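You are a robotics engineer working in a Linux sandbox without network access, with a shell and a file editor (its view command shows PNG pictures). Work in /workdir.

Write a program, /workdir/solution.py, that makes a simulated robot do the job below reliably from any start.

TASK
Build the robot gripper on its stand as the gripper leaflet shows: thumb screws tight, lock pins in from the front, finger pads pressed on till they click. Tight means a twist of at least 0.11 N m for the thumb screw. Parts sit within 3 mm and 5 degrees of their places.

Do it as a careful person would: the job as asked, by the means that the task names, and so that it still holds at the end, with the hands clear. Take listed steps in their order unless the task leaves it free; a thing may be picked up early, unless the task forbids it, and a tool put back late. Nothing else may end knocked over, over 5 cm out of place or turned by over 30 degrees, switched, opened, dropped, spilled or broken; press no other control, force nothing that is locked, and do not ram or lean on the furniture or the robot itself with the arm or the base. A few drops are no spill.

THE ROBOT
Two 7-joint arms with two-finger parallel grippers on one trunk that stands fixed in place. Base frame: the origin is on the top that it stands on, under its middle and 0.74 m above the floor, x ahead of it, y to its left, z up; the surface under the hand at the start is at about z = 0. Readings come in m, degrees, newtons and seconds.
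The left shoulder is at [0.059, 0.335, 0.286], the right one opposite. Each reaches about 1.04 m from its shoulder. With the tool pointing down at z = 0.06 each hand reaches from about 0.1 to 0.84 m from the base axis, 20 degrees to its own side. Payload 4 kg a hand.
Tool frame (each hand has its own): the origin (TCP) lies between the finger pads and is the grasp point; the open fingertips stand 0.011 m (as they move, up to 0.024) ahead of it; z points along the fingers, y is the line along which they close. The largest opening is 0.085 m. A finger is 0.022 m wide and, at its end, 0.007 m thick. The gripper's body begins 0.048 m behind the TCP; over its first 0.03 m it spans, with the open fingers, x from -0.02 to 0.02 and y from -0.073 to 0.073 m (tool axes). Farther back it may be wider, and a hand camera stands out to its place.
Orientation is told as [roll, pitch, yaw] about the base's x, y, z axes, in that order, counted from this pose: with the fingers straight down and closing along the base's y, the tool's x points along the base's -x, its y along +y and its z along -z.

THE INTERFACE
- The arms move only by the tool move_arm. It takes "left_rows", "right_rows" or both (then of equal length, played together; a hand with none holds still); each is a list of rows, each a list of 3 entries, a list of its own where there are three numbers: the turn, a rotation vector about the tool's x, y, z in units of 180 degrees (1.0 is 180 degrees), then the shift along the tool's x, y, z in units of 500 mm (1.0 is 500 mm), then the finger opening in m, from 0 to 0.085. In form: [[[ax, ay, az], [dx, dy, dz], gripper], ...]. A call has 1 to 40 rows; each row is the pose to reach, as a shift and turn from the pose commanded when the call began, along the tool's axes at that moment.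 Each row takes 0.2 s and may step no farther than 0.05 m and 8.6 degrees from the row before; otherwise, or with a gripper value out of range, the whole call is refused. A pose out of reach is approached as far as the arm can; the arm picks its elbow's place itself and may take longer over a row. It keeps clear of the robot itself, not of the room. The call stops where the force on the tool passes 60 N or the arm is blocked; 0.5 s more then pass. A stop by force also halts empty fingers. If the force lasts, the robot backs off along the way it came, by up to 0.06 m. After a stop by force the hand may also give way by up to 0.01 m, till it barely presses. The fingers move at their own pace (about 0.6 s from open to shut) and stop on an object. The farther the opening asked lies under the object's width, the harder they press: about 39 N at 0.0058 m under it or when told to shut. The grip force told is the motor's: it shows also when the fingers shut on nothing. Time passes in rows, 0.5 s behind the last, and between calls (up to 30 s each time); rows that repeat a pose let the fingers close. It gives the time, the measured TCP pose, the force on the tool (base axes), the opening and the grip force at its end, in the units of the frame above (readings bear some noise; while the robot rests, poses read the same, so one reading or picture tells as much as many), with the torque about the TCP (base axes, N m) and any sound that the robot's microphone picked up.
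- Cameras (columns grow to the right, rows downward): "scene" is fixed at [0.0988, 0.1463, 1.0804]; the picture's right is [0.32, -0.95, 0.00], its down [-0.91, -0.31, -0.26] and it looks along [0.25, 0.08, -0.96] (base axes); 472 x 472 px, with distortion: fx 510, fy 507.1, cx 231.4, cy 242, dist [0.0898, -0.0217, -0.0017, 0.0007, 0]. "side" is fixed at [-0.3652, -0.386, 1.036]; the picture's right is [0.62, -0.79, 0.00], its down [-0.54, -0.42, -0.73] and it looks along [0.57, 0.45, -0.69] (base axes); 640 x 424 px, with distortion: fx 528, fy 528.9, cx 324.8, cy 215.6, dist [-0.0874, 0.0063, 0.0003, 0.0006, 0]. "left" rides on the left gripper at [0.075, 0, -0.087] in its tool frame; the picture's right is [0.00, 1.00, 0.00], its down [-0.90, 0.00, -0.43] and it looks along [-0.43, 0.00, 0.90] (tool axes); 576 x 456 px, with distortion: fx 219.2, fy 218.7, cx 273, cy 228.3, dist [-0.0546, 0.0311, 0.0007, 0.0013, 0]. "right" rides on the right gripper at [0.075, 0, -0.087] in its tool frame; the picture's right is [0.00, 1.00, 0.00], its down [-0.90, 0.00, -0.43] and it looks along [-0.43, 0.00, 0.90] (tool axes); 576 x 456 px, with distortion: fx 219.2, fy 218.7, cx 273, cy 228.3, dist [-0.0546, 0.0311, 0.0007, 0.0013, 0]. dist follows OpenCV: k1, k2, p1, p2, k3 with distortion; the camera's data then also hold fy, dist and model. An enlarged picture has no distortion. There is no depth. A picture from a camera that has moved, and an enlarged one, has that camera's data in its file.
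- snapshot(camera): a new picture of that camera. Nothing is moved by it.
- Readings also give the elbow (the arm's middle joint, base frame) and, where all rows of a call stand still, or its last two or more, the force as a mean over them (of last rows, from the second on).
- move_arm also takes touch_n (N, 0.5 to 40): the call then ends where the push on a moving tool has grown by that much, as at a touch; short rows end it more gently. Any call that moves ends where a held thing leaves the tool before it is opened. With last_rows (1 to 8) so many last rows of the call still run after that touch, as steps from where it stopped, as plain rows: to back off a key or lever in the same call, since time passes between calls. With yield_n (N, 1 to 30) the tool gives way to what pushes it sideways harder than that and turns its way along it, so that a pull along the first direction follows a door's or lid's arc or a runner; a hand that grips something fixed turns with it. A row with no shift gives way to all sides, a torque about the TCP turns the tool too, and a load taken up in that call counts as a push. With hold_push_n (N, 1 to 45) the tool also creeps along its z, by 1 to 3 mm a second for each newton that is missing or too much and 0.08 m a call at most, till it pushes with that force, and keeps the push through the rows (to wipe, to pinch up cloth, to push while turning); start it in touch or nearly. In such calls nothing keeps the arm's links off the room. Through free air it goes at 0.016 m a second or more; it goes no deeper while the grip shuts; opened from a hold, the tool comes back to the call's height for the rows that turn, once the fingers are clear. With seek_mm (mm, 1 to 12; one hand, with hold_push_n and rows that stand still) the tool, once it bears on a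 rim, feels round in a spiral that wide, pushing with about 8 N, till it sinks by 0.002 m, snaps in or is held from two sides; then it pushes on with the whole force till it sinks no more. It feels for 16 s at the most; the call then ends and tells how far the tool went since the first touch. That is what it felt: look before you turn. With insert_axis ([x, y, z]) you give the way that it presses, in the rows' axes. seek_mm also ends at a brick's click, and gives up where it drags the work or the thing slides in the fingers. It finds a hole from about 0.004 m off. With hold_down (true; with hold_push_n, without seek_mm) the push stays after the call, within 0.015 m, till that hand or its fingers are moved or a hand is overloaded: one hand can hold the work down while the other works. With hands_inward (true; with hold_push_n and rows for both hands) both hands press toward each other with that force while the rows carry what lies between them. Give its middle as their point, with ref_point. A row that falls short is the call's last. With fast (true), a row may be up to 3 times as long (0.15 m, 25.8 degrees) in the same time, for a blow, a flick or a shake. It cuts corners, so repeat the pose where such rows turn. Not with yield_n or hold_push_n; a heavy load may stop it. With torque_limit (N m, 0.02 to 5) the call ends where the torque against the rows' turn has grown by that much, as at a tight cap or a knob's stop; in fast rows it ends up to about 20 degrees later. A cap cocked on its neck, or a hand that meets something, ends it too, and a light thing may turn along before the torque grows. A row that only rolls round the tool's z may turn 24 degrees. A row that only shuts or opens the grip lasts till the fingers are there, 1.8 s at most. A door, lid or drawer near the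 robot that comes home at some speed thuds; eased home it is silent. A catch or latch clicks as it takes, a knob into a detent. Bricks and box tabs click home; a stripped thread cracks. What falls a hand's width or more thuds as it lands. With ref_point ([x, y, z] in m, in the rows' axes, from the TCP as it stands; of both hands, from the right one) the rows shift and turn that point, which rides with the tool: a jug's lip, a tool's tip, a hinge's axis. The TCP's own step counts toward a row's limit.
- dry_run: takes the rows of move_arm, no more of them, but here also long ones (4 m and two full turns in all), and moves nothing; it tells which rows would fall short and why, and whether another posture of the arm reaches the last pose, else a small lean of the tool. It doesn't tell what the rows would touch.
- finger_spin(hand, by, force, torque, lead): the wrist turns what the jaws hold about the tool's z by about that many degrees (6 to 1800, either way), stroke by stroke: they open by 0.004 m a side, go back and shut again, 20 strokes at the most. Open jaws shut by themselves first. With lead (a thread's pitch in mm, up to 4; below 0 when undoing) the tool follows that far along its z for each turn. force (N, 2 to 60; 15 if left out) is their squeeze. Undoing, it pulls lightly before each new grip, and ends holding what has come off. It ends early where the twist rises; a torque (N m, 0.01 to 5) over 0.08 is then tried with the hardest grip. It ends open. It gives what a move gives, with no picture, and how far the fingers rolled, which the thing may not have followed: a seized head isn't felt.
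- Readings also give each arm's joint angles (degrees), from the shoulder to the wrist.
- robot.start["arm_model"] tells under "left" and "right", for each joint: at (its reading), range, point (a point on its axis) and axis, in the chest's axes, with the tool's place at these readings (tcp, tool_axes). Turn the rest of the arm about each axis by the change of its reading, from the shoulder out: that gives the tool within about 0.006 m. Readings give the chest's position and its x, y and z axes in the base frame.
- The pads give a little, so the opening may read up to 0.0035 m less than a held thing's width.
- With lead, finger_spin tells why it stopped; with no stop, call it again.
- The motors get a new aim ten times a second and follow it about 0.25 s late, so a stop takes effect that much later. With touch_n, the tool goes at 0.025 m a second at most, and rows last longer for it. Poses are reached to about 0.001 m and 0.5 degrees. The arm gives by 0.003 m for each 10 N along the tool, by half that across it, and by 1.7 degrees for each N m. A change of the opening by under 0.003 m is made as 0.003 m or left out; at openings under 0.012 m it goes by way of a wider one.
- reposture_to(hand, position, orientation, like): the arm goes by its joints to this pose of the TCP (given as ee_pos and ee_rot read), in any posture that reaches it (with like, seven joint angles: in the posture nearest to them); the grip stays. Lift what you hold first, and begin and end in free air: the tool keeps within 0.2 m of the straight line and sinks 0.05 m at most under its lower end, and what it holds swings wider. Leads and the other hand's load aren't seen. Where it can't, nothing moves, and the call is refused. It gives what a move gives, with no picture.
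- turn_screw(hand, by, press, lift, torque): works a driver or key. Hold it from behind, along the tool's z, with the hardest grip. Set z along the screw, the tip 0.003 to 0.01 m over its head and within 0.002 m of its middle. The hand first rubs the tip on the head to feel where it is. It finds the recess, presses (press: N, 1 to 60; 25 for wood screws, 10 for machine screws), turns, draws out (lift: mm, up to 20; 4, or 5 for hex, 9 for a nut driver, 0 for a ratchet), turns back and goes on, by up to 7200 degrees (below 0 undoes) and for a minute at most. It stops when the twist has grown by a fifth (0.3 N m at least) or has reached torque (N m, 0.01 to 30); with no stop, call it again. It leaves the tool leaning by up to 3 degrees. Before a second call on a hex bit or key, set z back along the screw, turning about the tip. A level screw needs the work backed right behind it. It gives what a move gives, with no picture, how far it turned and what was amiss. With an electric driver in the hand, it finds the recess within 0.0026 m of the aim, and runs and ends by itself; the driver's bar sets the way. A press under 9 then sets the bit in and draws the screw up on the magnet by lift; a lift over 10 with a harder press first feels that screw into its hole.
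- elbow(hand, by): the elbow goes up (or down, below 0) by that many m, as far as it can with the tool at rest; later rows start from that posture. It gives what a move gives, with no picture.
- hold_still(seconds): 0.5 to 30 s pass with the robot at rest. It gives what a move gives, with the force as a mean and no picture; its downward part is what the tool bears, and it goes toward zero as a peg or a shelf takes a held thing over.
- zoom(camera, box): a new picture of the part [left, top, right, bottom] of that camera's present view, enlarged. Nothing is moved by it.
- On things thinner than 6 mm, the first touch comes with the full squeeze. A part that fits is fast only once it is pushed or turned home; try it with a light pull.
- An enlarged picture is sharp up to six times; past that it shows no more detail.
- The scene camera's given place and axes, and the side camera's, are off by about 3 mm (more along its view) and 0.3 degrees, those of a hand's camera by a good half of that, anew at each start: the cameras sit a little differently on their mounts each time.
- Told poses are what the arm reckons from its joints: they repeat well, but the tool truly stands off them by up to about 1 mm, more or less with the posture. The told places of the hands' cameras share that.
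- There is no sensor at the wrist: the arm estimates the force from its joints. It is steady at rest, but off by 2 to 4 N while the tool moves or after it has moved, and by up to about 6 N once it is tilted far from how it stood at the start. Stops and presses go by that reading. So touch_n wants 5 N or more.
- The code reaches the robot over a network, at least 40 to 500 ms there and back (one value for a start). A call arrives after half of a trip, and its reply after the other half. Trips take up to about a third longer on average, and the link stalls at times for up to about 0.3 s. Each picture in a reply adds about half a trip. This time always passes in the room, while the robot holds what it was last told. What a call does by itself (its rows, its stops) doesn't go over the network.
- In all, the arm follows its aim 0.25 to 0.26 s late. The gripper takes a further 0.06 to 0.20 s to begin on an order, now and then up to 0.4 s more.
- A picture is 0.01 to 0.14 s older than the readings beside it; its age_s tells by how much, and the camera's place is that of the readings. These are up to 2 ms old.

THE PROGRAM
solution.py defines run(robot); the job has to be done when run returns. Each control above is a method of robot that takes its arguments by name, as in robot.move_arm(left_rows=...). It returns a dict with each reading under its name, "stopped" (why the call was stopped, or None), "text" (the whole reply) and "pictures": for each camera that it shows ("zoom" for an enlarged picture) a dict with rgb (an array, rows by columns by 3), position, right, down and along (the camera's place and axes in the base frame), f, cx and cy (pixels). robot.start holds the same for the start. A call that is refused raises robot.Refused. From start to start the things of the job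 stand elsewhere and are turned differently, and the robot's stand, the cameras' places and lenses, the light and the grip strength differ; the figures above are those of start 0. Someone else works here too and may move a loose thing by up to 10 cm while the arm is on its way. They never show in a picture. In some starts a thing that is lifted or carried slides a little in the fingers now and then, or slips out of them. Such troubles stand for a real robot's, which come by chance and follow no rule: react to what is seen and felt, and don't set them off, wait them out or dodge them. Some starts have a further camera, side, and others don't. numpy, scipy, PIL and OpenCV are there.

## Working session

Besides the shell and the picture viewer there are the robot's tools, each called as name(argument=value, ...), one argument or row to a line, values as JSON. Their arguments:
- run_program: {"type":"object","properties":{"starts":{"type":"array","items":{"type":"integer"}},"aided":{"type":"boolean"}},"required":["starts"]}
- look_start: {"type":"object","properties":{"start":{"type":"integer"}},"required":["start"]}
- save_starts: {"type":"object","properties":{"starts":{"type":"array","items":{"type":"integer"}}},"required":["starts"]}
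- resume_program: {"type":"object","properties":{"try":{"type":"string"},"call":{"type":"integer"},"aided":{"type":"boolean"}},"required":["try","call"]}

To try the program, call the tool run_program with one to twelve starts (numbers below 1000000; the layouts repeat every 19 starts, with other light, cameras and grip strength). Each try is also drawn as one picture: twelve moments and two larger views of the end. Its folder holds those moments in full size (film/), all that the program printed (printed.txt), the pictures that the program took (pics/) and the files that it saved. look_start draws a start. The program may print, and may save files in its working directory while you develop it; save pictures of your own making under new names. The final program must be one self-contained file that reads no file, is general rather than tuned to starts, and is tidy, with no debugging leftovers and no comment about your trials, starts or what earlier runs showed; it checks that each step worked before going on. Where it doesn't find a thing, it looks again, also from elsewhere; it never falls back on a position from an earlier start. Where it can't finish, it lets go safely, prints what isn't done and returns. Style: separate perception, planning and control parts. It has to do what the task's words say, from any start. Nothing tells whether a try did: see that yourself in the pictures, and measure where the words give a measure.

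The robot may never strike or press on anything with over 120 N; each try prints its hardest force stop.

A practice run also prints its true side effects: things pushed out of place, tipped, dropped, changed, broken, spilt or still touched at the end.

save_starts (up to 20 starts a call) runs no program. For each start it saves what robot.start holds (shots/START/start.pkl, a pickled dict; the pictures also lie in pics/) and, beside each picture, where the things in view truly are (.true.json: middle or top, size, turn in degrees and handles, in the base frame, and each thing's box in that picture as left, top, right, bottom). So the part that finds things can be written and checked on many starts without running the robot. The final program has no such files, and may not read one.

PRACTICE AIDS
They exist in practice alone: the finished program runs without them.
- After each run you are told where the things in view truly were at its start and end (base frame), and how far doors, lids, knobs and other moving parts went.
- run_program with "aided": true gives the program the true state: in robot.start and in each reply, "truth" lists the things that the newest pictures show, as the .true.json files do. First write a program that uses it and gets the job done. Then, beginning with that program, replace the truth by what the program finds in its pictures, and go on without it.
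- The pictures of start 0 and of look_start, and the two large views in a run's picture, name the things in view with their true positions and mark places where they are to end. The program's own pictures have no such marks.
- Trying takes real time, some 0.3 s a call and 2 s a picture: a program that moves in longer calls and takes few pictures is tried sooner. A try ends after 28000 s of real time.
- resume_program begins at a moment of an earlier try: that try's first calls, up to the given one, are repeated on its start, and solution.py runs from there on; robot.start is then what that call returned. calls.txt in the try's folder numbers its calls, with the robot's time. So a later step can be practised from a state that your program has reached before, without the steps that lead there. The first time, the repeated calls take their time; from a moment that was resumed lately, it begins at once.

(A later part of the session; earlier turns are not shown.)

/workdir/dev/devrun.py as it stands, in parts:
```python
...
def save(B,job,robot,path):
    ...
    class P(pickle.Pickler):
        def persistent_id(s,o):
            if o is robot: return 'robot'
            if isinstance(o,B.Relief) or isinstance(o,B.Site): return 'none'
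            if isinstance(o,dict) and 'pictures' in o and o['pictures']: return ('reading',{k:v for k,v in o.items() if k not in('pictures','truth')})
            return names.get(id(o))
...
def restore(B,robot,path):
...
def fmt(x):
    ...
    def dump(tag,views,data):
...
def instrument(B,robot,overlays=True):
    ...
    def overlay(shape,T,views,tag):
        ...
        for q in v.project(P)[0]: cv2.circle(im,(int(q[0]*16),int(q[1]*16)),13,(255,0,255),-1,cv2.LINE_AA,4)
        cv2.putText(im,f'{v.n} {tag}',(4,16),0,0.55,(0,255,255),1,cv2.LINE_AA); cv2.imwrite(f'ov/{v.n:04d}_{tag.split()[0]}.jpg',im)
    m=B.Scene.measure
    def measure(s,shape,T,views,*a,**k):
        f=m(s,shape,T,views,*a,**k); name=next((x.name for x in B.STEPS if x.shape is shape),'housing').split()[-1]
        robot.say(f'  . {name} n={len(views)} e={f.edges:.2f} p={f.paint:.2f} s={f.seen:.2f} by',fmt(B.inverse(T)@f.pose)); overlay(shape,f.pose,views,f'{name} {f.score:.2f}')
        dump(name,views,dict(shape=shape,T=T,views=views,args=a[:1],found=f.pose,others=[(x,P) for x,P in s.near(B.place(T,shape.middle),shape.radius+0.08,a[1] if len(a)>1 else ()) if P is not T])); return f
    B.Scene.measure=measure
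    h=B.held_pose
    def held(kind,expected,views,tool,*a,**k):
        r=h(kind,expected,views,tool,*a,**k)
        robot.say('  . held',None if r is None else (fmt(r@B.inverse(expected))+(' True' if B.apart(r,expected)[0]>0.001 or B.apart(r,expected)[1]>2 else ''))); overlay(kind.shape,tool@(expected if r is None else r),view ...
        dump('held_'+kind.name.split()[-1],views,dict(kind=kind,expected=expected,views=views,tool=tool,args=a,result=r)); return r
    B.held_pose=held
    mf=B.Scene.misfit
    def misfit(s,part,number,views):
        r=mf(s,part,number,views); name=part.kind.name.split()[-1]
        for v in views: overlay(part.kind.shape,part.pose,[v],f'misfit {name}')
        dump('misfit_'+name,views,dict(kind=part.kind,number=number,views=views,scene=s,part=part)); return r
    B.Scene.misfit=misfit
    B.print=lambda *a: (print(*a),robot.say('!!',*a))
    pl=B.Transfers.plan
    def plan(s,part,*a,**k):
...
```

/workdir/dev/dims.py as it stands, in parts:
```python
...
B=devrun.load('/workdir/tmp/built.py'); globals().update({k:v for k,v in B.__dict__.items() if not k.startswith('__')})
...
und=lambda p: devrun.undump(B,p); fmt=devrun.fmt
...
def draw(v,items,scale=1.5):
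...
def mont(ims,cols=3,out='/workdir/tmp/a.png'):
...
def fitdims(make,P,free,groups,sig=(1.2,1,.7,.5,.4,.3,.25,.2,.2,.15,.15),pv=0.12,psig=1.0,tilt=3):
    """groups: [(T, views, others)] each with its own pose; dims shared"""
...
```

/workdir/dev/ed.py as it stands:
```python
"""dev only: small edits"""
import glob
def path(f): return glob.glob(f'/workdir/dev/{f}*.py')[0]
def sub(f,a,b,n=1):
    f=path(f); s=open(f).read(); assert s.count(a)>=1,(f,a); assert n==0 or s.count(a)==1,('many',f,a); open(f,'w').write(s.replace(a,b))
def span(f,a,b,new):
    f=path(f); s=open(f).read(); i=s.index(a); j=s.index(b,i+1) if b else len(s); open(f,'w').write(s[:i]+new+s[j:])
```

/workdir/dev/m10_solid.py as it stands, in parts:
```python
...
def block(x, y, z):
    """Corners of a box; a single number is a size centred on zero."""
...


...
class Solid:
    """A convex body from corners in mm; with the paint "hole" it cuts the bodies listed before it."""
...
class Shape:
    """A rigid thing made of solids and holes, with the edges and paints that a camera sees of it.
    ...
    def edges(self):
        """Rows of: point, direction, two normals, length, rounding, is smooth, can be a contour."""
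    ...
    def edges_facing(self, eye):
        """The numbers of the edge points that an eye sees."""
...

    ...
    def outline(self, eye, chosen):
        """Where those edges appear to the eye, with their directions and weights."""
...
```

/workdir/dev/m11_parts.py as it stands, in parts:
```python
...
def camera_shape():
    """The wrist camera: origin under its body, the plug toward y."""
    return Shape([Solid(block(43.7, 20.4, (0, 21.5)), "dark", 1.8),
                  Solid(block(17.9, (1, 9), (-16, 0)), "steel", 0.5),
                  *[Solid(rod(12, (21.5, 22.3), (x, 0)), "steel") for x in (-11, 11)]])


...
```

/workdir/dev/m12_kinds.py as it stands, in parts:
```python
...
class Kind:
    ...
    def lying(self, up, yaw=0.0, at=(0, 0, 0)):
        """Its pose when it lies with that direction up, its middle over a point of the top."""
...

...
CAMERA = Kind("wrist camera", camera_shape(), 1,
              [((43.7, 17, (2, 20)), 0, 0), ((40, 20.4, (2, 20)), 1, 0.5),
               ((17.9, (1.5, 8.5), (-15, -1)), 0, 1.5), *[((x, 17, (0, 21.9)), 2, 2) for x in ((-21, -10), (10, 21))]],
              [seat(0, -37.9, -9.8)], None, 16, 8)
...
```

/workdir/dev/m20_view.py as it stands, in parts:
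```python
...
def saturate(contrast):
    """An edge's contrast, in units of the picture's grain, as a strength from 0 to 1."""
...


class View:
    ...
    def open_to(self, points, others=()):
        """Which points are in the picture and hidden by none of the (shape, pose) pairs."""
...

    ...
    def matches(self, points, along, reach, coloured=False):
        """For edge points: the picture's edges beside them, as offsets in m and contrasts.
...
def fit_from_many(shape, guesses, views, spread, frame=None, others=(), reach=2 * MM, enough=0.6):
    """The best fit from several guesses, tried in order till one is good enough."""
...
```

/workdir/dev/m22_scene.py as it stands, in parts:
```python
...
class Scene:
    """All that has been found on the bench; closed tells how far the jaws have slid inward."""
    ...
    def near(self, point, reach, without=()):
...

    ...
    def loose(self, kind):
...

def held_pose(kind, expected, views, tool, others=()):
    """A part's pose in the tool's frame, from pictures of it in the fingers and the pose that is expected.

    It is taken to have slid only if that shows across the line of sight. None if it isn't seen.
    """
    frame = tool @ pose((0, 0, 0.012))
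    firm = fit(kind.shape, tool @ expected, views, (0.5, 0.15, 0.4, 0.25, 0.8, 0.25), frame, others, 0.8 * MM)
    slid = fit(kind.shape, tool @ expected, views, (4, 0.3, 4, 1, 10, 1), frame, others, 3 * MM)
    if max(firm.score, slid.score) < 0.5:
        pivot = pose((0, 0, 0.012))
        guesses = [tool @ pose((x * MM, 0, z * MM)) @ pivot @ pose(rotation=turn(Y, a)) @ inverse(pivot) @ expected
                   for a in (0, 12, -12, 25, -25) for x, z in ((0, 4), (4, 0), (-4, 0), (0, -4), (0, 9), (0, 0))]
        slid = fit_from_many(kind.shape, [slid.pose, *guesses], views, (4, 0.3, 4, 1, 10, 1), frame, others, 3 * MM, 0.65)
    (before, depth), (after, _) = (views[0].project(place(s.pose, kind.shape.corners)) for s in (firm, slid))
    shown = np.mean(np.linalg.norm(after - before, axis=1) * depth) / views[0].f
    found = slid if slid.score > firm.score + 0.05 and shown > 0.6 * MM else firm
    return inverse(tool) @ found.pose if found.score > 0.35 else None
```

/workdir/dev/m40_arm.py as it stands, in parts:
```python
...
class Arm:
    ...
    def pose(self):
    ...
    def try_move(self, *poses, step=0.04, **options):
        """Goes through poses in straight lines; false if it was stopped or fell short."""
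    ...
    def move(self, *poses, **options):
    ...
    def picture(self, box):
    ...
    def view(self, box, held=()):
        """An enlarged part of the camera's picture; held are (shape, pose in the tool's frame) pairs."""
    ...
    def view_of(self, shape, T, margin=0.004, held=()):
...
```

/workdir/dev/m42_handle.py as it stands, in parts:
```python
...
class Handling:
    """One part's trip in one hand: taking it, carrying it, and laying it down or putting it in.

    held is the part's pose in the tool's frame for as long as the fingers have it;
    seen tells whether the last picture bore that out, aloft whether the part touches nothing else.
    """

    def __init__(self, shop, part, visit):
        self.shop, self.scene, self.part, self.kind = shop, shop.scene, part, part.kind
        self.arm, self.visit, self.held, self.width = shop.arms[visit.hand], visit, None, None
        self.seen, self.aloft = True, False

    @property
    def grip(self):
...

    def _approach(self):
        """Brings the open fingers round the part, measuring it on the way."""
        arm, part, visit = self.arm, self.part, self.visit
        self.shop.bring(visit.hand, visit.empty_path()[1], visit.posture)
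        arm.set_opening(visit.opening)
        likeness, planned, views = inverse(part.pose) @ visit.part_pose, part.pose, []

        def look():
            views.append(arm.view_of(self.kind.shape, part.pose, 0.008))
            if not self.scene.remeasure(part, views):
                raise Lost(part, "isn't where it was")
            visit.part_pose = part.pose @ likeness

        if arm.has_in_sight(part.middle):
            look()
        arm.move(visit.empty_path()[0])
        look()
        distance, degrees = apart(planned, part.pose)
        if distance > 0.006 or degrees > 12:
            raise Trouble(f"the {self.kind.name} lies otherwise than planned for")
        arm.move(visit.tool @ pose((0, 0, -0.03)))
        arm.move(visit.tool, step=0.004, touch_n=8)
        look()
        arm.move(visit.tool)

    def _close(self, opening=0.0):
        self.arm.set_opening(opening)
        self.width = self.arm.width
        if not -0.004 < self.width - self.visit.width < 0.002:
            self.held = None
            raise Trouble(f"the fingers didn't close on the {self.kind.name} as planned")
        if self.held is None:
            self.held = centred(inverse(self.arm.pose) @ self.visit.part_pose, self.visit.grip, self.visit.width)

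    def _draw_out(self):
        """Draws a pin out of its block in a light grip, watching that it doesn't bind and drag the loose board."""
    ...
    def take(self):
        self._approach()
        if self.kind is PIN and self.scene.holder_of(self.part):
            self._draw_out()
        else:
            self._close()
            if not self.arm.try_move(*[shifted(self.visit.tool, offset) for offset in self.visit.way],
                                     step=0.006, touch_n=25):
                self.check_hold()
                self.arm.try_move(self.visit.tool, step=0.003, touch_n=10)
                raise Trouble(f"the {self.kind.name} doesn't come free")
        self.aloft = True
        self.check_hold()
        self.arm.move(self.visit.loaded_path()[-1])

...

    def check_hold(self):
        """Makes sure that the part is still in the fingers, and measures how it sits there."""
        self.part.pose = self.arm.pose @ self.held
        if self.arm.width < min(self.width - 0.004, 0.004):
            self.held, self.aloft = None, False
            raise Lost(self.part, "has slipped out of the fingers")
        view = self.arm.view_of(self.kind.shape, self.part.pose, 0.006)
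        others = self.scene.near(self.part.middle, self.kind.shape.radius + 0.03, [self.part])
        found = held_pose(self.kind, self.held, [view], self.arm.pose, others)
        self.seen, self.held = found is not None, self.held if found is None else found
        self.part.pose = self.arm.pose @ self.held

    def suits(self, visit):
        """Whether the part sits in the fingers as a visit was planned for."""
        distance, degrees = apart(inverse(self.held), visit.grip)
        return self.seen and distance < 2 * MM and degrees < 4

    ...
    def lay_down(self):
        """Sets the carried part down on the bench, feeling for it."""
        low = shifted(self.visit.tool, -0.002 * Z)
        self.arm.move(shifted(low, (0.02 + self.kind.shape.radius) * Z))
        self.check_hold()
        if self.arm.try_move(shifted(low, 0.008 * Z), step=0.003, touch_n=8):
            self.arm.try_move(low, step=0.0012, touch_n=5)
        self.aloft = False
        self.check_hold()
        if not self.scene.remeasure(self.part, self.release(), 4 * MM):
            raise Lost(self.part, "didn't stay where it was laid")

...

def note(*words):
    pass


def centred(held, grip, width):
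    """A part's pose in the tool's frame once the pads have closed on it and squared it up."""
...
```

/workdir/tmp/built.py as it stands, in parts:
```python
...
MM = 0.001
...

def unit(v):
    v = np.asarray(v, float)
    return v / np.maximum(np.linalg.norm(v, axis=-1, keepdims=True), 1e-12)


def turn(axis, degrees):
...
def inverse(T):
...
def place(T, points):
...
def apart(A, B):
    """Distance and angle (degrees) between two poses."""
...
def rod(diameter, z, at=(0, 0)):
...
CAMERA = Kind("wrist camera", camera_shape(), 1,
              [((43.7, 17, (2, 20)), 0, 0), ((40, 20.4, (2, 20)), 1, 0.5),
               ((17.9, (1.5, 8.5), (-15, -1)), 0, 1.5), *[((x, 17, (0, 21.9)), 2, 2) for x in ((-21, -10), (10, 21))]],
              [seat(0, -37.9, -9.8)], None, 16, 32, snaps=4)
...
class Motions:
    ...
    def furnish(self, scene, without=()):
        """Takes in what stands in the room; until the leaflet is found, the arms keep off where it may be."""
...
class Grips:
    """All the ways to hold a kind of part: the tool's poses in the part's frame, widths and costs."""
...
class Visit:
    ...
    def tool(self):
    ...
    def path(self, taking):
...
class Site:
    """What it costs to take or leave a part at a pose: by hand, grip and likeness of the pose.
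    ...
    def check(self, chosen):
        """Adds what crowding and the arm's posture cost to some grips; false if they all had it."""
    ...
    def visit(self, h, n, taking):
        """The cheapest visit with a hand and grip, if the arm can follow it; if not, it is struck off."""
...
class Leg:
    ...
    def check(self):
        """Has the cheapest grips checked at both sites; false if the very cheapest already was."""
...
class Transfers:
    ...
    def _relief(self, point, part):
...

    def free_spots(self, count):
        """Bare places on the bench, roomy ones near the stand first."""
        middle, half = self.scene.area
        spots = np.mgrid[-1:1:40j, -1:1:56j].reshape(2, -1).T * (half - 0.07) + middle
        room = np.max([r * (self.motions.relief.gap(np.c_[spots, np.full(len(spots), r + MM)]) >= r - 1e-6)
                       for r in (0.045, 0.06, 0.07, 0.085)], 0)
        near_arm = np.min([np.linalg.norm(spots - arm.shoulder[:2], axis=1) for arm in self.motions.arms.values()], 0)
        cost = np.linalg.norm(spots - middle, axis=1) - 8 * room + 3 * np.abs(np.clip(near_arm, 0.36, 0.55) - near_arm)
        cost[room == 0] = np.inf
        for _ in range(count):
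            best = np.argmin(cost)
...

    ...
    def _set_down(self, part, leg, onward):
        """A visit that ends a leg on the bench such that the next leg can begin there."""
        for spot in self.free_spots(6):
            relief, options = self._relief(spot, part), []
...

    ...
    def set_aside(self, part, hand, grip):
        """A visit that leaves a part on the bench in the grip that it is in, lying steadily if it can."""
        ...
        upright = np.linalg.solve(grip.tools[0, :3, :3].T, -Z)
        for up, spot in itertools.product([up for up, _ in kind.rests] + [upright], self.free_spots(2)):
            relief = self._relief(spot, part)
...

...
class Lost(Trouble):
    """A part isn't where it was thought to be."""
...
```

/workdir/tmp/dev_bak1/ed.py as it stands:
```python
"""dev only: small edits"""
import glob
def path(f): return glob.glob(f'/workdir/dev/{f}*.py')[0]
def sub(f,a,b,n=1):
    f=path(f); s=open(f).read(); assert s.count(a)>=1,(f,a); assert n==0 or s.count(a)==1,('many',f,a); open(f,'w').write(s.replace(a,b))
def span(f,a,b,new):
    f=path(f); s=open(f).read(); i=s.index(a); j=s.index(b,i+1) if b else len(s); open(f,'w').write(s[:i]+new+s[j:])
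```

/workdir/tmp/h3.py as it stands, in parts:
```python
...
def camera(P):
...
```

resume_program(
  try="024_start0",
  call=573,
)

```text
start 0: the program ran to its end; ended at 1724 s after 128 calls; force stops 0; side effects: wrist camera is still touched; picture: runs/025_start0/film.png
truly, at the start (base frame, m): jaw rack middle [0.533, 0.571, 0.018], turned 80.0 degrees; gripper finger middle [0.327, 0.562, 0.042], turned -77.0 degrees; lock pin middle [0.209, 0.519, 0.026], turned -77.0 degrees; jaw sensor middle [0.299, 0.375, 0.033], turned -77.0 degrees; jaw rack middle [0.29, 0.257, 0.019], turned 115.0 degrees; gripper finger middle [0.415, 0.092, 0.042], turned 45.0 degrees; lock pin middle [0.309, 0.07, 0.026], turned -91.0 degrees; jaw sensor middle [0.363, -0.092, 0.033], turned -91.0 degrees; jaw pinion middle [0.228, 0.676, 0.012], turned -72.0 degrees; gripper cover middle [0.428, -0.043, 0.019], turned -91.0 degrees; wrist camera middle [0.223, -0.012, 0.01], turned 179.0 degrees; finger pad middle [0.232, 0.372, 0.019], turned -77.0 degrees; thumb screw middle [0.288, 0.426, 0.027], turned 103.0 degrees; finger pad middle [0.302, -0.098, 0.019], turned 65.0 degrees; thumb screw middle [0.364, -0.04, 0.027], turned 89.0 degrees; right parts board middle [0.36, -0.01, 0.018], turned -91.0 degrees
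truly, at the end (base frame, m): gripper finger middle [0.359, 0.233, 0.109], turned 90.0 degrees; lock pin middle [0.352, 0.227, 0.085], turned -90.0 degrees; jaw sensor middle [0.325, 0.322, 0.069], turned 90.0 degrees; gripper finger middle [0.358, 0.289, 0.109], turned -92.0 degrees; lock pin middle [0.351, 0.295, 0.085], turned -91.0 degrees; jaw sensor middle [0.325, 0.198, 0.069], turned 90.0 degrees; jaw pinion middle [0.358, 0.26, 0.07], turned -176.0 degrees; gripper cover middle [0.358, 0.261, 0.073], turned -90.0 degrees; wrist camera middle [0.321, 0.259, 0.198], turned -90.0 degrees; finger pad middle [0.358, 0.28, 0.138], turned -93.0 degrees; thumb screw middle [0.358, 0.324, 0.081], turned -69.0 degrees; finger pad middle [0.359, 0.243, 0.136], turned -90.0 degrees; thumb screw middle [0.358, 0.196, 0.081], turned 68.0 degrees; left parts board middle [0.277, 0.454, 0.018], turned -77.0 degrees; right parts board middle [0.36, -0.01, 0.018], turned -91.0 degrees; gripper leaflet middle [0.648, 0.273, 0.133], turned -94.0 degrees
Trying again: the wrist camera doesn't go in.
Trying again: no place found to lay the wrist camera down.
Trying again: no place found to lay the wrist camera down.
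Trying again: no place found to lay the wrist camera down.
Trying again: no place found to lay the wrist camera down.
Trying again: no place found to lay the wrist camera down.
Trying again: no place found to lay the wrist camera down.
Trying again: no place found to lay the wrist camera down.
Traceback (most recent call last):
  File "/workdir/dev/devrun.py", line 119, in run
    else: job.prepare(); job.build()
                         ~~~~~~~~~^^
  File "/workdir/runs/025_start0/built.py", line 2518, in build
    self.fit_part(kind, number)
    ~~~~~~~~~~~~~^^^^^^^^^^^^^^
  File "/workdir/dev/devrun.py", line 108, in fit_part
    return fp(s,kind,number,*a,**k)
  File "/workdir/runs/025_start0/built.py", line 2495, in fit_part
    raise Unfinished(f"the {kind.name} couldn't be fitted")
built.Unfinished: the wrist camera couldn't be fitted

calls 701 cpu 21
```

```bash
cd /workdir; FIT=1 W=170 dev/lg 025_start0 | grep -v 'housing n=1' | head -90
```

```text
==== sensor 0 (state_573) cpu 0
== plan sensor left w=12.0 tilt 1>0 to=seat grip <0.00 10.00 50.50 | 127.3 -127.3 0.0> 2.1s
  . sensor n=1 e=0.80 p=1.00 s=0.82 by <-0.36 0.38 0.06 | 0.0 0.0 -0.0>
  . sensor n=2 e=0.82 p=1.00 s=0.82 by <0.10 -0.07 -0.06 | 0.0 0.1 -0.0>
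  . sensor n=3 e=0.81 p=1.00 s=0.82 by <-0.25 0.05 0.16 | 0.1 0.1 -0.0>
  . held <-0.29 0.00 -0.09 | -0.1 0.1 0.0>
  . held <-0.10 0.01 -0.00 | -0.1 0.0 0.0>
  . held <-0.11 -0.01 -0.01 | 0.0 -0.1 -0.0>
  . housing n=2 e=0.78 p=1.00 s=0.09 by <-0.11 -0.09 0.07 | -0.0 -0.0 0.1>
  * touch -0.0007917 <-0.26 -0.15 -0.79 | 0.2 -0.1 -0.3>
  . held <0.34 0.03 -0.90 | 0.1 -5.8 0.0> True
  * end -0.0005666 <-0.20 4.65 -0.57 | 5.9 -0.2 -0.3>
  * misfit <-0.35 0.19 0.69 | 0.1 0.1 -0.6>
  * closed 0.0006724
==== sensor 1 (state_610) cpu 5
== plan sensor left w=12.0 tilt 1>0 to=seat grip <0.00 10.00 43.00 | 127.3 127.3 0.0> 1.1s
  . sensor n=1 e=0.81 p=0.95 s=0.81 by <-0.08 -0.11 -0.01 | -0.0 0.0 0.0>
  . sensor n=2 e=0.82 p=0.95 s=0.81 by <0.22 0.04 -0.43 | -0.1 0.1 0.0>
  . sensor n=3 e=0.70 p=0.95 s=0.81 by <-0.70 -0.20 -0.07 | -0.0 0.1 0.0>
  . held <-0.27 0.01 -0.17 | 0.0 -0.1 -0.0>
  . held <-0.12 0.01 -0.07 | 0.0 0.2 -0.0>
  . held <-0.06 0.00 -0.04 | 0.0 0.1 -0.0>
  . housing n=2 e=0.82 p=0.00 s=0.08 by <0.03 0.59 -0.35 | 0.0 0.0 0.0>
  * touch -0.001263 <-0.11 -0.41 -1.26 | 0.0 0.2 0.2>
  . held <-2.93 -0.01 3.41 | -0.1 -8.5 -0.1> True
  * end -0.002628 <-0.01 -9.61 -2.63 | -8.5 0.1 0.2>
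  * misfit <-0.25 -0.19 0.53 | -0.2 -0.2 0.7>
  * closed 0.0006938
==== wrist camera 0 (state_644) cpu 10
== plan wrist camera right w=43.7 tilt 42>45 to=holder grip <0.00 15.76 22.51 | 100.8 -100.8 41.8> 2.4s
  . camera n=1 e=0.82 p=1.00 s=1.00 by <-1.40 -0.50 -0.38 | 2.1 -0.7 1.3>
  . camera n=1 e=0.81 p=1.00 s=1.00 by <0.07 -0.38 -0.38 | -0.0 -0.3 -0.0>
  . camera n=2 e=0.77 p=1.00 s=1.00 by <-0.08 1.07 0.18 | 0.2 0.0 -0.2>
  . camera n=2 e=0.77 p=1.00 s=1.00 by <0.02 0.09 0.17 | 0.0 -0.1 -0.0>
  . camera n=3 e=0.75 p=1.00 s=1.00 by <-0.05 -0.35 -0.47 | 0.0 0.1 -0.1>
  . camera n=3 e=0.75 p=1.00 s=1.00 by <0.02 -0.02 -0.03 | 0.0 -0.1 -0.0>
  . held <-0.73 -0.01 -0.00 | -0.0 0.6 0.0>
  . held <-0.39 0.02 0.12 | 0.0 1.3 -0.0>
  . held <-0.07 0.00 0.04 | 0.0 0.0 -0.0>
  . housing n=2 e=0.89 p=1.00 s=0.14 by <0.17 -0.10 -0.06 | 0.0 -0.0 -0.0>
  * touch -0.0002201 <-0.04 0.27 -0.22 | 0.1 0.2 0.2>
  . held <0.03 -0.01 -0.04 | -0.0 -0.3 0.0>
  * end -0.0002476 <-0.04 0.39 -0.25 | 0.4 0.2 0.2>
  . camera n=2 e=0.74 p=0.96 s=0.94 by <-0.11 -0.19 0.10 | -0.1 -0.0 -0.0>
== plan wrist camera right w=43.7 tilt 0>0 to=seat grip <0.00 -6.00 25.19 | 127.3 127.3 0.0> 0.6s
  . camera n=1 e=0.75 p=0.96 s=0.90 by <0.04 0.17 -0.31 | -0.0 -0.0 0.0>
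  . camera n=2 e=0.76 p=0.91 s=0.91 by <0.09 -0.45 -0.13 | -0.1 -0.0 -0.0>
  . camera n=3 e=0.75 p=0.91 s=0.91 by <-0.07 -0.03 0.62 | -0.1 -0.0 -0.0>
  . held <-0.27 0.01 0.06 | -0.1 1.5 0.1>
  . held <-0.31 0.00 0.14 | -0.1 0.8 0.0>
  . held <-2.22 0.02 2.13 | -0.1 3.5 0.1> True
  . held <0.18 -0.01 -0.09 | -0.0 -0.7 -0.0>
!! Trying again: the wrist camera doesn't go in.
!! Trying again: no place found to lay the wrist camera down.
!! Trying again: no place found to lay the wrist camera down.
!! Trying again: no place found to lay the wrist camera down.
!! Trying again: no place found to lay the wrist camera down.
!! Trying again: no place found to lay the wrist camera down.
!! Trying again: no place found to lay the wrist camera down.
!! Trying again: no place found to lay the wrist camera down.
Traceback (most recent call last):
  File "/workdir/dev/devrun.py", line 119, in run
  File "/workdir/runs/025_start0/built.py", line 2518, in build
  File "/workdir/dev/devrun.py", line 108, in fit_part
  File "/workdir/runs/025_start0/built.py", line 2495, in fit_part
built.Unfinished: the wrist camera couldn't be fitted
```

```bash
cd /workdir; ls runs/025_start0/ov | awk -F_ '$1>645' | tr '\n' ' '; dev/ov 025_start0 656 701 5 0.55
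```

```text
0649_camera.jpg 0651_camera.jpg 0654_camera.jpg 0658_held.jpg 0661_held.jpg 0662_housing.jpg 0664_held.jpg 0665_housing.jpg 0668_held.jpg 0673_camera.jpg 0677_camera.jpg 0679_camera.jpg 0682_camera.jpg 0686_held.jpg 0689_held.jpg 0690_housing.jpg 0692_held.jpg 0694_held.jpg 
```

View /workdir/tmp/a.png

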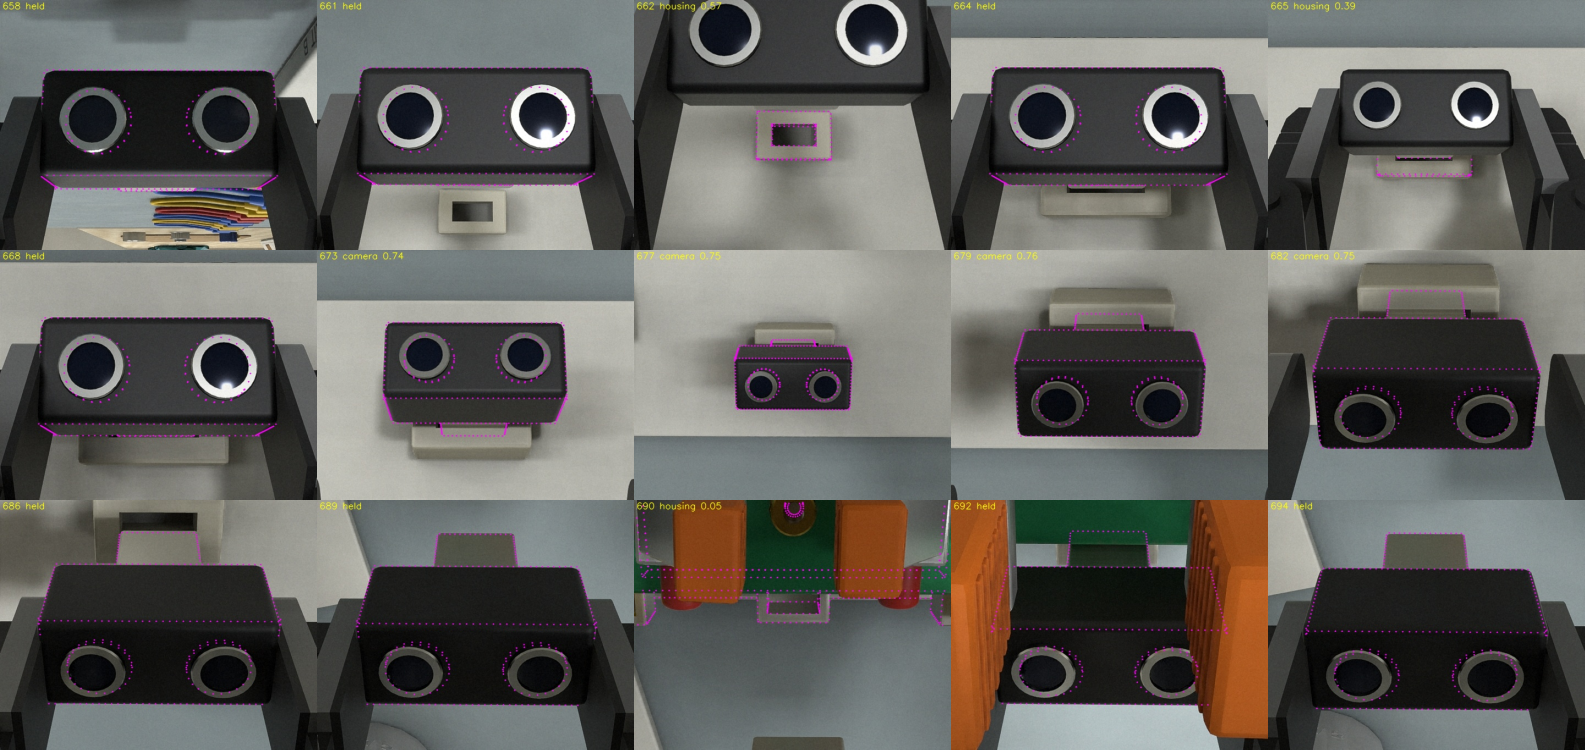

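```bash
cd /workdir; cat > tmp/t1.py <<'EOF'
import sys; sys.path.insert(0,'/workdir/dev')
from dims import *
R='/workdir/runs/025_start0/dump/'
def last(n): return und(sorted(glob.glob(R+f'{n:04d}_*'))[-1])
groups=[]
for n in (654,682):
    d=last(n); groups.append((d['found'],d['views'],d['others']))
for n in (661,686,694,689):
    d=last(n); groups.append((d['tool']@last(658 if n<670 else 686)['result'],d['views'],[]))
def make(P):
    return Shape([Solid(block(P['w'], P['d'], (0, P['h'])), "dark", P['r']),
                  Solid(block(P['pw'], (P['p0'], P['p1']), (-P['pl'], 0)), "steel", 0.5),
                  *[Solid(rod(P['ld'], (P['h'], P['h']+P['lh']), (x*P['lx'], P['ly'])), "steel") for x in (-1, 1)]])
P=dict(w=43.7,d=20.4,h=21.5,r=1.8,pw=17.9,p0=1,p1=9,pl=16,ld=11.5,lh=0.8,lx=12,ly=-1)
P,Ts=fitdims(make,P,['d','h','pw','p1','pl','ld','lh','lx','ly'],groups)
sh=make(P); mont([draw(g[1][-1],[(sh,T)],.8) for g,T in zip(groups,Ts)],3)
for g,T in zip(groups,Ts): print(fmt(inverse(g[0])@T))
EOF
python tmp/t1.py
```

```text
score 0.742
d=19.85(0.08)  h=21.34(0.13)  pw=17.74(0.17)  p1=8.80(0.17)  pl=15.82(0.26)  ld=11.97(0.07)  lh=0.81(0.14)  lx=12.01(0.04)  ly=-0.43(0.09)
<-0.05 0.45 0.76 | -0.2 0.2 -0.2>
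<0.03 0.90 1.07 | 1.8 -0.2 0.1>
<0.01 0.03 1.71 | -1.2 -0.2 0.2>
<0.10 0.69 0.68 | 2.5 -0.8 0.4>
<0.09 0.68 0.69 | 2.4 -0.7 0.3>
<0.10 0.68 0.69 | 2.4 -0.8 0.4>
```

View /workdir/tmp/a.png

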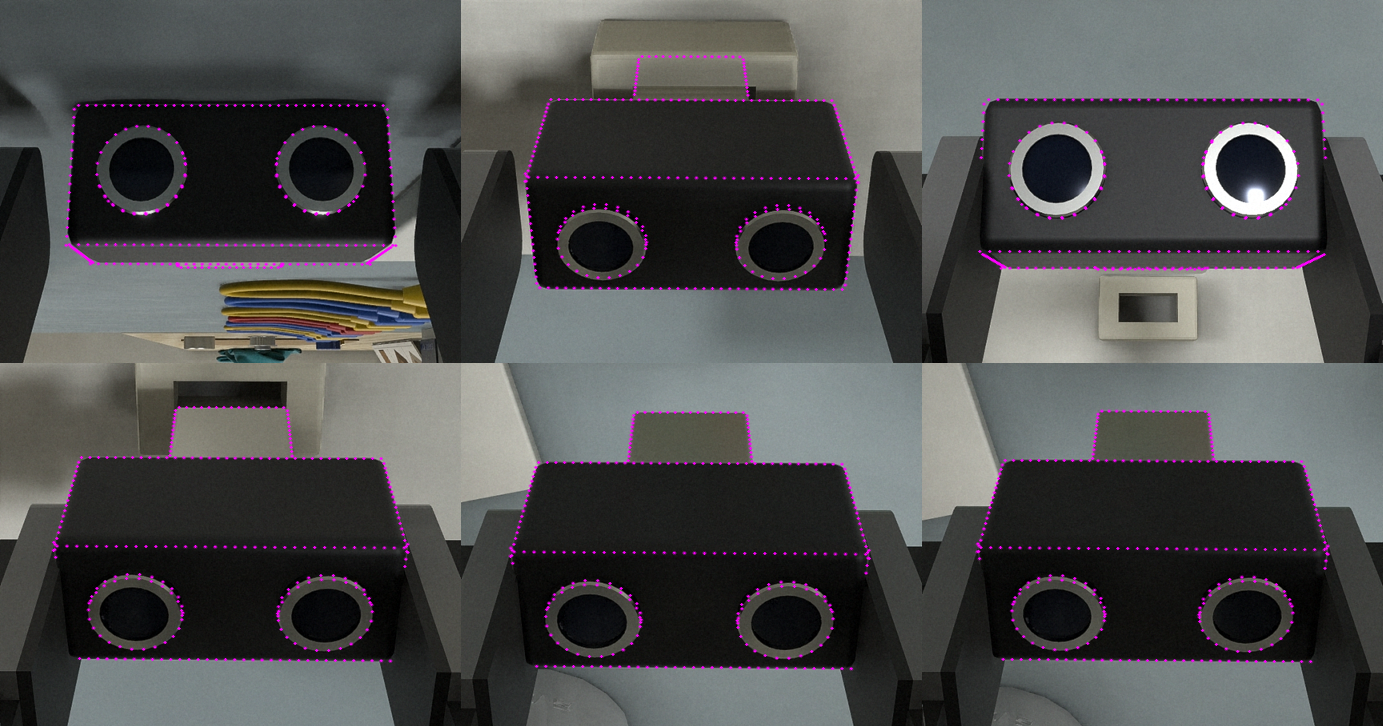

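```bash
cd /workdir; cat > tmp/e1.py <<'EOF'
import sys; sys.path.insert(0,'/workdir/dev')
from ed import *
sub('m11','''block(43.7, 20.4, (0, 21.5)), "dark", 1.8),
                  Solid(block(17.9, (1, 9), (-16, 0)), "steel", 0.5),
                  *[Solid(rod(12, (21.5, 22.3), (x, 0)), "steel") for x in (-11, 11)]])''','''block(43.7, 19.9, (0, 21.8)), "dark", 1.8),
                  Solid(block(17.9, (1, 9), (-16, 0)), "steel", 0.5),
                  *[Solid(rod(12, (21.8, 22.6), (x, -0.2)), "steel") for x in (-12, 12)]])''')
sub('m12','((40, 20.4, (2, 20)), 1, 0.5)','((40, 19.9, (2, 20)), 1, 0.5)')
sub('m12','(0, 21.9)), 2, 2)','(0, 22.2)), 2, 2)')
span('m22','def held_pose(',None,'''class Hold:
    """A picture of a part in the fingers, with the tool's pose and the things that may hide the part."""

    def __init__(self, view, tool, others):
        self.view, self.tool, self.others = view, tool, others

    def likeness(self, before, shape, held):
        """The share of the part's cross edges that lie just where an earlier picture has them."""
        eye = place(inverse(self.tool @ held), self.view.eye)
        chosen = shape.edges_facing(eye)
        for hold in (before, self):
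            chosen = chosen[hold.view.open_to(place(hold.tool @ held, shape.edges[chosen, :3]), hold.others)]
        if len(chosen) < 6:
            return 0.0
        points, along, weight = shape.outline(eye, chosen)
        (old, was, _), (new, now, way) = (hold.view.matches(place(T, points), along @ T[:3, :3].T, 0.8 * MM)
                                          for hold in (before, self) for T in [hold.tool @ held])
        weight = weight * (way @ self.view.camera[:3, 1]) ** 2
        both = saturate(np.minimum(was[:, :, None], now[:, None])) * (np.abs(old[:, :, None] - new[:, None]) < 0.25 * MM)
        return weight @ both.max((1, 2)) / max(weight @ saturate(was).max(1), 4.0)

    def _fit(self, shape, guesses, spread, reach):
        return fit_from_many(shape, [self.tool @ guess for guess in guesses], [self.view], spread,
                             self.tool @ pose((0, 0, 0.012)), self.others, reach, 0.8)

    def refined(self, shape, held):
        """The part's pose in the tool's frame, if it sits about as expected."""
        return self._fit(shape, [held], (0.5, 0.15, 0.4, 0.25, 0.8, 0.25), 0.8 * MM)

    def measured(self, shape, held):
        """The part's pose in the tool's frame, wherever it has slid (None: it isn't seen)."""
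        pivot, firm = pose((0, 0, 0.012)), self.refined(shape, held)
        guesses = [pose((x * MM, 0, z * MM)) @ pivot @ pose(rotation=turn(Y, a)) @ inverse(pivot) @ held
                   for a in (0, 12, -12, 25, -25) for x, z in ((0, 0), (0, 4), (4, 0), (-4, 0), (0, -4), (0, 9))]
        slid = self._fit(shape, guesses, (4, 0.3, 4, 1, 10, 1), 3 * MM)
        found = slid if slid.score > firm.score + 0.05 else firm
        return inverse(self.tool) @ found.pose if found.score > 0.35 else None
''')
EOF
python tmp/e1.py; cat > tmp/t1.py <<'EOF'
import sys; sys.path.insert(0,'/workdir/dev')
from dims import *
for run in ('021','022','023','024','025','019'):
    prev=None; out=[]
    for f in sorted(glob.glob(f'/workdir/runs/{run}_start0/dump/*_held_*.pkl')):
        try: d=und(f)
        except Exception as e: print(f,e); continue
        if not d['args']: continue
        for s,_ in d['args'][0]:
            if not hasattr(s,'ribbed'): s.ribbed=False
        h=Hold(d['views'][0],d['tool'],d['args'][0]); r=d['result']; r=r[0] if isinstance(r,tuple) else r
        if prev is not None and prev[2] is not None and np.abs(prev[2]-d['expected']).max()<1e-9:
            a=apart(r,d['expected']) if r is not None else (-1e-3,-1)
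            out.append(f"{d['views'][0].n}{d['kind'].name.split()[-1][:3]}:{h.likeness(prev[0],d['kind'].shape,prev[1]):.2f}"+(f"({a[0]*1000:.1f},{a[1]:.0f})" if a[0]>0.001 or a[1]>2 or a[1]<0 else ''))
            prev=(h,prev[1] if r is None or apart(r,prev[1])[1]<10 else r,r)
        else: prev=(h,r,r)
    print(run,' '.join(out))
EOF
python tmp/t1.py
```

```text
021 423pin:0.93 426pin:0.97(3.0,2)
022 423pin:0.92 426pin:0.97 431pin:0.98(-1.0,-1) 515pin:0.94 518pin:0.22 535pin:0.18(3.2,14) 537pin:0.93 539pin:0.86 556pin:0.16(5.2,16) 558pin:0.97 560pin:0.51(6.2,27)
023 423pin:0.94 426pin:0.98 437pin:0.98(-1.0,-1) 458pin:0.94 461pin:0.93 466pin:0.93(-1.0,-1) 488pin:0.94 491pin:0.97 503pin:0.99(-1.0,-1) 527pin:0.94 530pin:0.96 535pin:0.95 557pin:0.95 560pin:0.98 565pin:0.82(-1.0,-1) 585pin:0.92 588pin:0.98 593pin:0.97 632pin:0.95 635pin:0.96 640pin:0.95 698pad:0.99 700pad:1.00 703pad:0.98 726pad:1.00 729pad:0.99 734pad:0.97
024 423pin:0.93 426pin:0.97 434pin:0.98(-1.0,-1) 473pin:0.94 476pin:0.97 484pin:0.92 511pad:0.99 514pad:0.99 521pad:0.96 549pad:1.00 552pad:1.00 560pad:0.97 590sen:0.92 593sen:0.84 602sen:0.38(5.2,6) 640sen:0.88 643sen:0.92 653sen:0.88 691sen:0.78 694sen:0.85 705sen:0.47(5.0,6) 742sen:0.89 745sen:0.91 756sen:0.36(4.6,6) 793sen:0.89 796sen:0.86 806sen:0.52(4.0,6) 843sen:0.85 846sen:0.96 856sen:0.83 893sen:0.83 898sen:0.27(5.0,9) 900sen:0.66 902sen:0.60 905sen:0.55 927sen:0.92 930sen:0.96 939sen:0.77(8.9,13) 942sen:0.49(21.6,28) 945sen:0.70 947sen:0.97 950sen:0.99
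025 590sen:0.86 593sen:0.93 597sen:0.93(4.8,6) 625sen:0.91 628sen:0.97 632sen:0.91(9.3,9) 661cam:0.98 664cam:0.98 668cam:0.95 689cam:0.97 692cam:0.91(1.9,4) 694cam:0.94
019 94rac:0.93 97rac:0.92 101rac:0.90 130cov:0.87 133cov:0.90 137cov:0.92 170scr:0.95 173scr:0.93 177scr:0.96 229scr:0.90 232scr:0.95 236scr:0.33 285fin:0.91 288fin:0.98 292fin:0.98 326fin:0.97 329fin:0.96 333fin:0.97
```

```bash
cd /workdir; cat > tmp/e1.py <<'EOF'
import sys; sys.path.insert(0,'/workdir/dev')
from ed import *
span('m22','class Hold:',None,'''class Hold:
    """A picture of a part in the fingers, with the tool's pose and the things that may hide the part.

    held is the part's pose in the tool's frame.
    """

    def __init__(self, shape, held, view, tool, others):
        self.shape, self.held, self.view, self.tool, self.others = shape, held, view, tool, others

    @property
    def pose(self):
        return self.tool @ self.held

    def matches(self, before):
        """Whether most of the part's cross edges lie about its outline just as they did in an earlier picture."""
        eye = place(inverse(self.pose), self.view.eye)
        chosen = self.shape.edges_facing(eye)
        for hold in (before, self):
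            chosen = chosen[hold.view.open_to(place(hold.pose, self.shape.edges[chosen, :3]), hold.others)]
        if len(chosen) < 6:
            return False
        points, along, weight = self.shape.outline(eye, chosen)
        (old, was, _), (new, now, way) = (
            hold.view.matches(place(hold.pose, points), along @ hold.pose[:3, :3].T, 0.8 * MM) for hold in (before, self))
        weight = weight * (way @ self.view.camera[:3, 1]) ** 2
        both = saturate(np.minimum(was[:, :, None], now[:, None])) * (np.abs(old[:, :, None] - new[:, None]) < 0.25 * MM)
        note("like", weight @ both.max((1, 2)) / max(weight @ saturate(was).max(1), 4.0))
        return weight @ both.max((1, 2)) > 0.7 * max(weight @ saturate(was).max(1), 4.0)

    def _fit(self, guesses, spread, reach):
        return fit_from_many(self.shape, [self.tool @ guess for guess in guesses], [self.view], spread,
                             self.tool @ pose((0, 0, 0.012)), self.others, reach, 0.8)

    def refine(self):
        """Corrects the pose of a part that sits about as expected."""
        found = self._fit([self.held], (0.5, 0.15, 0.4, 0.25, 0.8, 0.25), 0.8 * MM)
        self.held = inverse(self.tool) @ found.pose
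        return found.score

    def follow(self, before):
        """Finds the pose of a part that has slid since an earlier picture; false if it isn't seen."""
        pivot = pose((0, 0, 0.012))
        guesses = [pose((x * MM, 0, z * MM)) @ pivot @ pose(rotation=turn(Y, a)) @ inverse(pivot) @ self.held
                   for a in (0, 12, -12, 25, -25) for x, z in ((0, 0), (0, 4), (4, 0), (-4, 0), (0, -4), (0, 9))]
        score = self.refine()
        if self.matches(before):
            return True
        slid = self._fit(guesses, (4, 0.3, 4, 1, 10, 1), 3 * MM)
        if slid.score > max(0.35, score + 0.05):
            self.held = inverse(self.tool) @ slid.pose
        return max(score, slid.score) > 0.35
''')
sub('m42','''    held is the part's pose in the tool's frame for as long as the fingers have it;
    seen tells whether the last picture bore that out, aloft whether the part touches nothing else.
''','''    held is the part's pose in the tool's frame for as long as the fingers have it, and hold a picture of that;
    seen tells whether the last picture bore it out, aloft whether the part touches nothing else.
''')
sub('m42','        self.seen, self.aloft = True, False\n','        self.hold, self.seen, self.aloft = None, True, False\n')
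sub('m42','''self.visit.grip, self.visit.width)
''','''self.visit.grip, self.visit.width)
            self.hold = self._picture()
''')
sub('m42','''    def _approach(self):''','''    def _picture(self):
        T = self.arm.pose @ self.held
        return Hold(self.kind.shape, self.held, self.arm.view_of(self.kind.shape, T, 0.006), self.arm.pose,
                    self.scene.near(T[:3, 3], self.kind.shape.radius + 0.12, [self.part]))

    def _approach(self):''')
span('m42','    def check_hold(self):','    def suits','''    def check_width(self):
        self.part.pose = self.arm.pose @ self.held
        if self.arm.width < min(self.width - 0.004, 0.004):
            self.held, self.aloft = None, False
            raise Lost(self.part, "has slipped out of the fingers")

    def check_hold(self, refine=False):
        """Makes sure that the part is still in the fingers, and measures it anew if it has slid."""
        self.check_width()
        hold = self._picture()
        unmoved = hold.matches(self.hold)
        self.seen = unmoved or hold.follow(self.hold)
        if unmoved and refine:
            hold.refine()
        if self.seen and (refine or not unmoved):
            self.hold, self.held, self.part.pose = hold, hold.held, hold.pose

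''')
sub('m42','''                self.check_hold()
                self.arm.try_move(self.visit.tool, step=0.003''','''                self.check_width()
                self.arm.try_move(self.visit.tool, step=0.003''')
sub('m42','''        self.aloft = True
        self.check_hold()
        self.arm.move(self.visit.loaded''','''        self.aloft = True
        self.check_hold(refine=True)
        self.arm.move(self.visit.loaded''')
sub('m42','''        self.aloft = False
        self.check_hold()
''','''        self.aloft = False
        self.check_width()
''')
sub('m42','''        self.check_hold()
        note("end"''','''        self.check_width()
        note("end"''')
sub('m00','''def unit(v):''','''def note(*words):
    pass


def unit(v):''')
sub('m42','''def note(*words):
    pass


''','')
s=open('/workdir/dev/devrun.py').read()
i=s.index("    h=B.held_pose"); j=s.index("    mf=B.Scene.misfit")
s=s[:i]+'''    ch=B.Handling.check_hold
    def check_hold(s,*a,**k):
        before,old=s.hold,s.held; pic=s._picture; got=[]
        s._picture=lambda: (got.append(pic()),got[-1])[1]
        try: ch(s,*a,**k)
        finally: del s._picture
        d=B.apart(s.held,old); h=got[-1]
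        if not s.seen or d[0]>1e-9: robot.say('  . held',None if not s.seen else fmt(s.held@B.inverse(old))+(' True' if d[0]>0.001 or d[1]>2 else ''))
        overlay(s.kind.shape,h.tool@s.held,[h.view],'held')
        dump('held_'+s.kind.name.split()[-1],[before.view,h.view],dict(kind=s.kind,before=before,hold=h,expected=old,result=s.held,seen=s.seen))
    B.Handling.check_hold=check_hold
'''+s[j:]
s=s.replace("if isinstance(o,B.Relief) or isinstance(o,B.Site)","if isinstance(o,(B.Relief,B.Site,B.Hold))")
open('/workdir/dev/devrun.py','w').write(s)
EOF
python tmp/e1.py; sed -i "s/|  \\\\\*|/|  \\\\* [^l]|  \\\\* like 0.[0-7]|/g" dev/lg; tail -1 dev/lg | cut -c1-600; cat > tmp/t2.py <<'EOF'
import sys; sys.path.insert(0,'/workdir/dev')
from dims import *
class R: pass
job=devrun.restore(B,R(),'/workdir/runs/025_start0/state_644.pkl')
part=job.scene.loose(CAMERA)[0]; job.shop.motions.furnish(job.scene,[part])
g=Grips([(pose((0,-0.006,0.02519),Rotation.from_rotvec([127.3,127.3,0],degrees=True).as_matrix()),0.0437,0)])
print([ (u.round(2),round(t)) for u,t in CAMERA.rests]); print(list(job.transfers.free_spots(2)))
spot=next(job.transfers.free_spots(2)); rel=job.transfers._relief(spot,part)
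s=Site(CAMERA,CAMERA.lying(Z,0,spot),rel,[0.02*Z],0.011,job.shop.motions,grips=g); print(s.cost); s.check([0]); print(s.cost)
try: print(fmt(job.transfers.set_aside(part,'right',g).tool))
except Trouble as e: print(e)
EOF
python tmp/t2.py
```

```text
awk -v a="${2:-.}" -v b="${3:-ZZZZ}" '$0~a&&!on{on=1;print;next} on&&$0~b{exit} on' $f | grep -Ev '^#[0-9]+ zoom' | if [ -n "$ALL" ]; then cat; elif [ -n "$FIT" ]; then grep -E '^(==|!!|  \* [^l]|  \* like 0.[0-7]|  \. |Trace|  File|[a-zA-Z])|STOP|hold_| fing [lr] |REFUSED|ound|click|thud'; else grep -E '^(==|!!|  \* [^l]|  \* like 0.[0-7]|  \. .* e=0\.[0-5]|  \. held (None|.*True)|Trace|[a-zA-Z])|STOP|hold_| fing [lr] |REFUSED|ound|click|thud'; fi | cut -c1-${W:-190}
[(array([ 0., -1.,  0.]), 43), (array([-0.,  1., -0.]), 40), (array([-1.,  0., -0.]), 22), (array([1., 0., 0.]), 22), (array([ 0.,  0., -1.]), 21), (array([-0.78, -0.  ,  0.63]), 15), (array([ 0.78, -0.  ,  0.63]), 15)]
[array([0.48, 0.43, 0.  ]), array([0.48, 0.29, 0.  ])]
[[[0.]]

 [[0.]]]
[[[ 0.]]

 [[inf]]]
no place found to lay the wrist camera down
```

```bash
cd /workdir; cat > tmp/e1.py <<'EOF'
import sys; sys.path.insert(0,'/workdir/dev')
from ed import *
sub('m33','''    def free_spots(self, count):
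        """Bare places on the bench, roomy ones near the stand first."""''','''    def free_spots(self, count, hand):
        """Bare places on the bench for a hand, roomy ones near the stand first."""''')
sub('m33','''        near_arm = np.min([np.linalg.norm(spots - arm.shoulder[:2], axis=1) for arm in self.motions.arms.values()], 0)
''','''        near_arm = np.linalg.norm(spots - self.motions.arms[hand].shoulder[:2], axis=1)
''')
sub('m33','self.free_spots(6)','self.free_spots(6, HANDS[leg.h])')
sub('m33','self.free_spots(2)','self.free_spots(3, hand)')
EOF
python tmp/e1.py; sed -i 's/free_spots(2)/free_spots(3,"right")/g' tmp/t2.py; python tmp/t2.py | tail -9; dev/sol "resume='/workdir/runs/024_start0/state_573.pkl'"
```

```text
[(array([ 0., -1.,  0.]), 43), (array([-0.,  1., -0.]), 40), (array([-1.,  0., -0.]), 22), (array([1., 0., 0.]), 22), (array([ 0.,  0., -1.]), 21), (array([-0.78, -0.  ,  0.63]), 15), (array([ 0.78, -0.  ,  0.63]), 15)]
[array([0.21, 0.19, 0.  ]), array([0.09, 0.19, 0.  ]), array([0.16, 0.08, 0.  ])]
[[[0.]]

 [[0.]]]
[[[inf]]

 [[ 0.]]]
<206.13 180.96 41.20 | -127.3 -127.3 -0.0>
```

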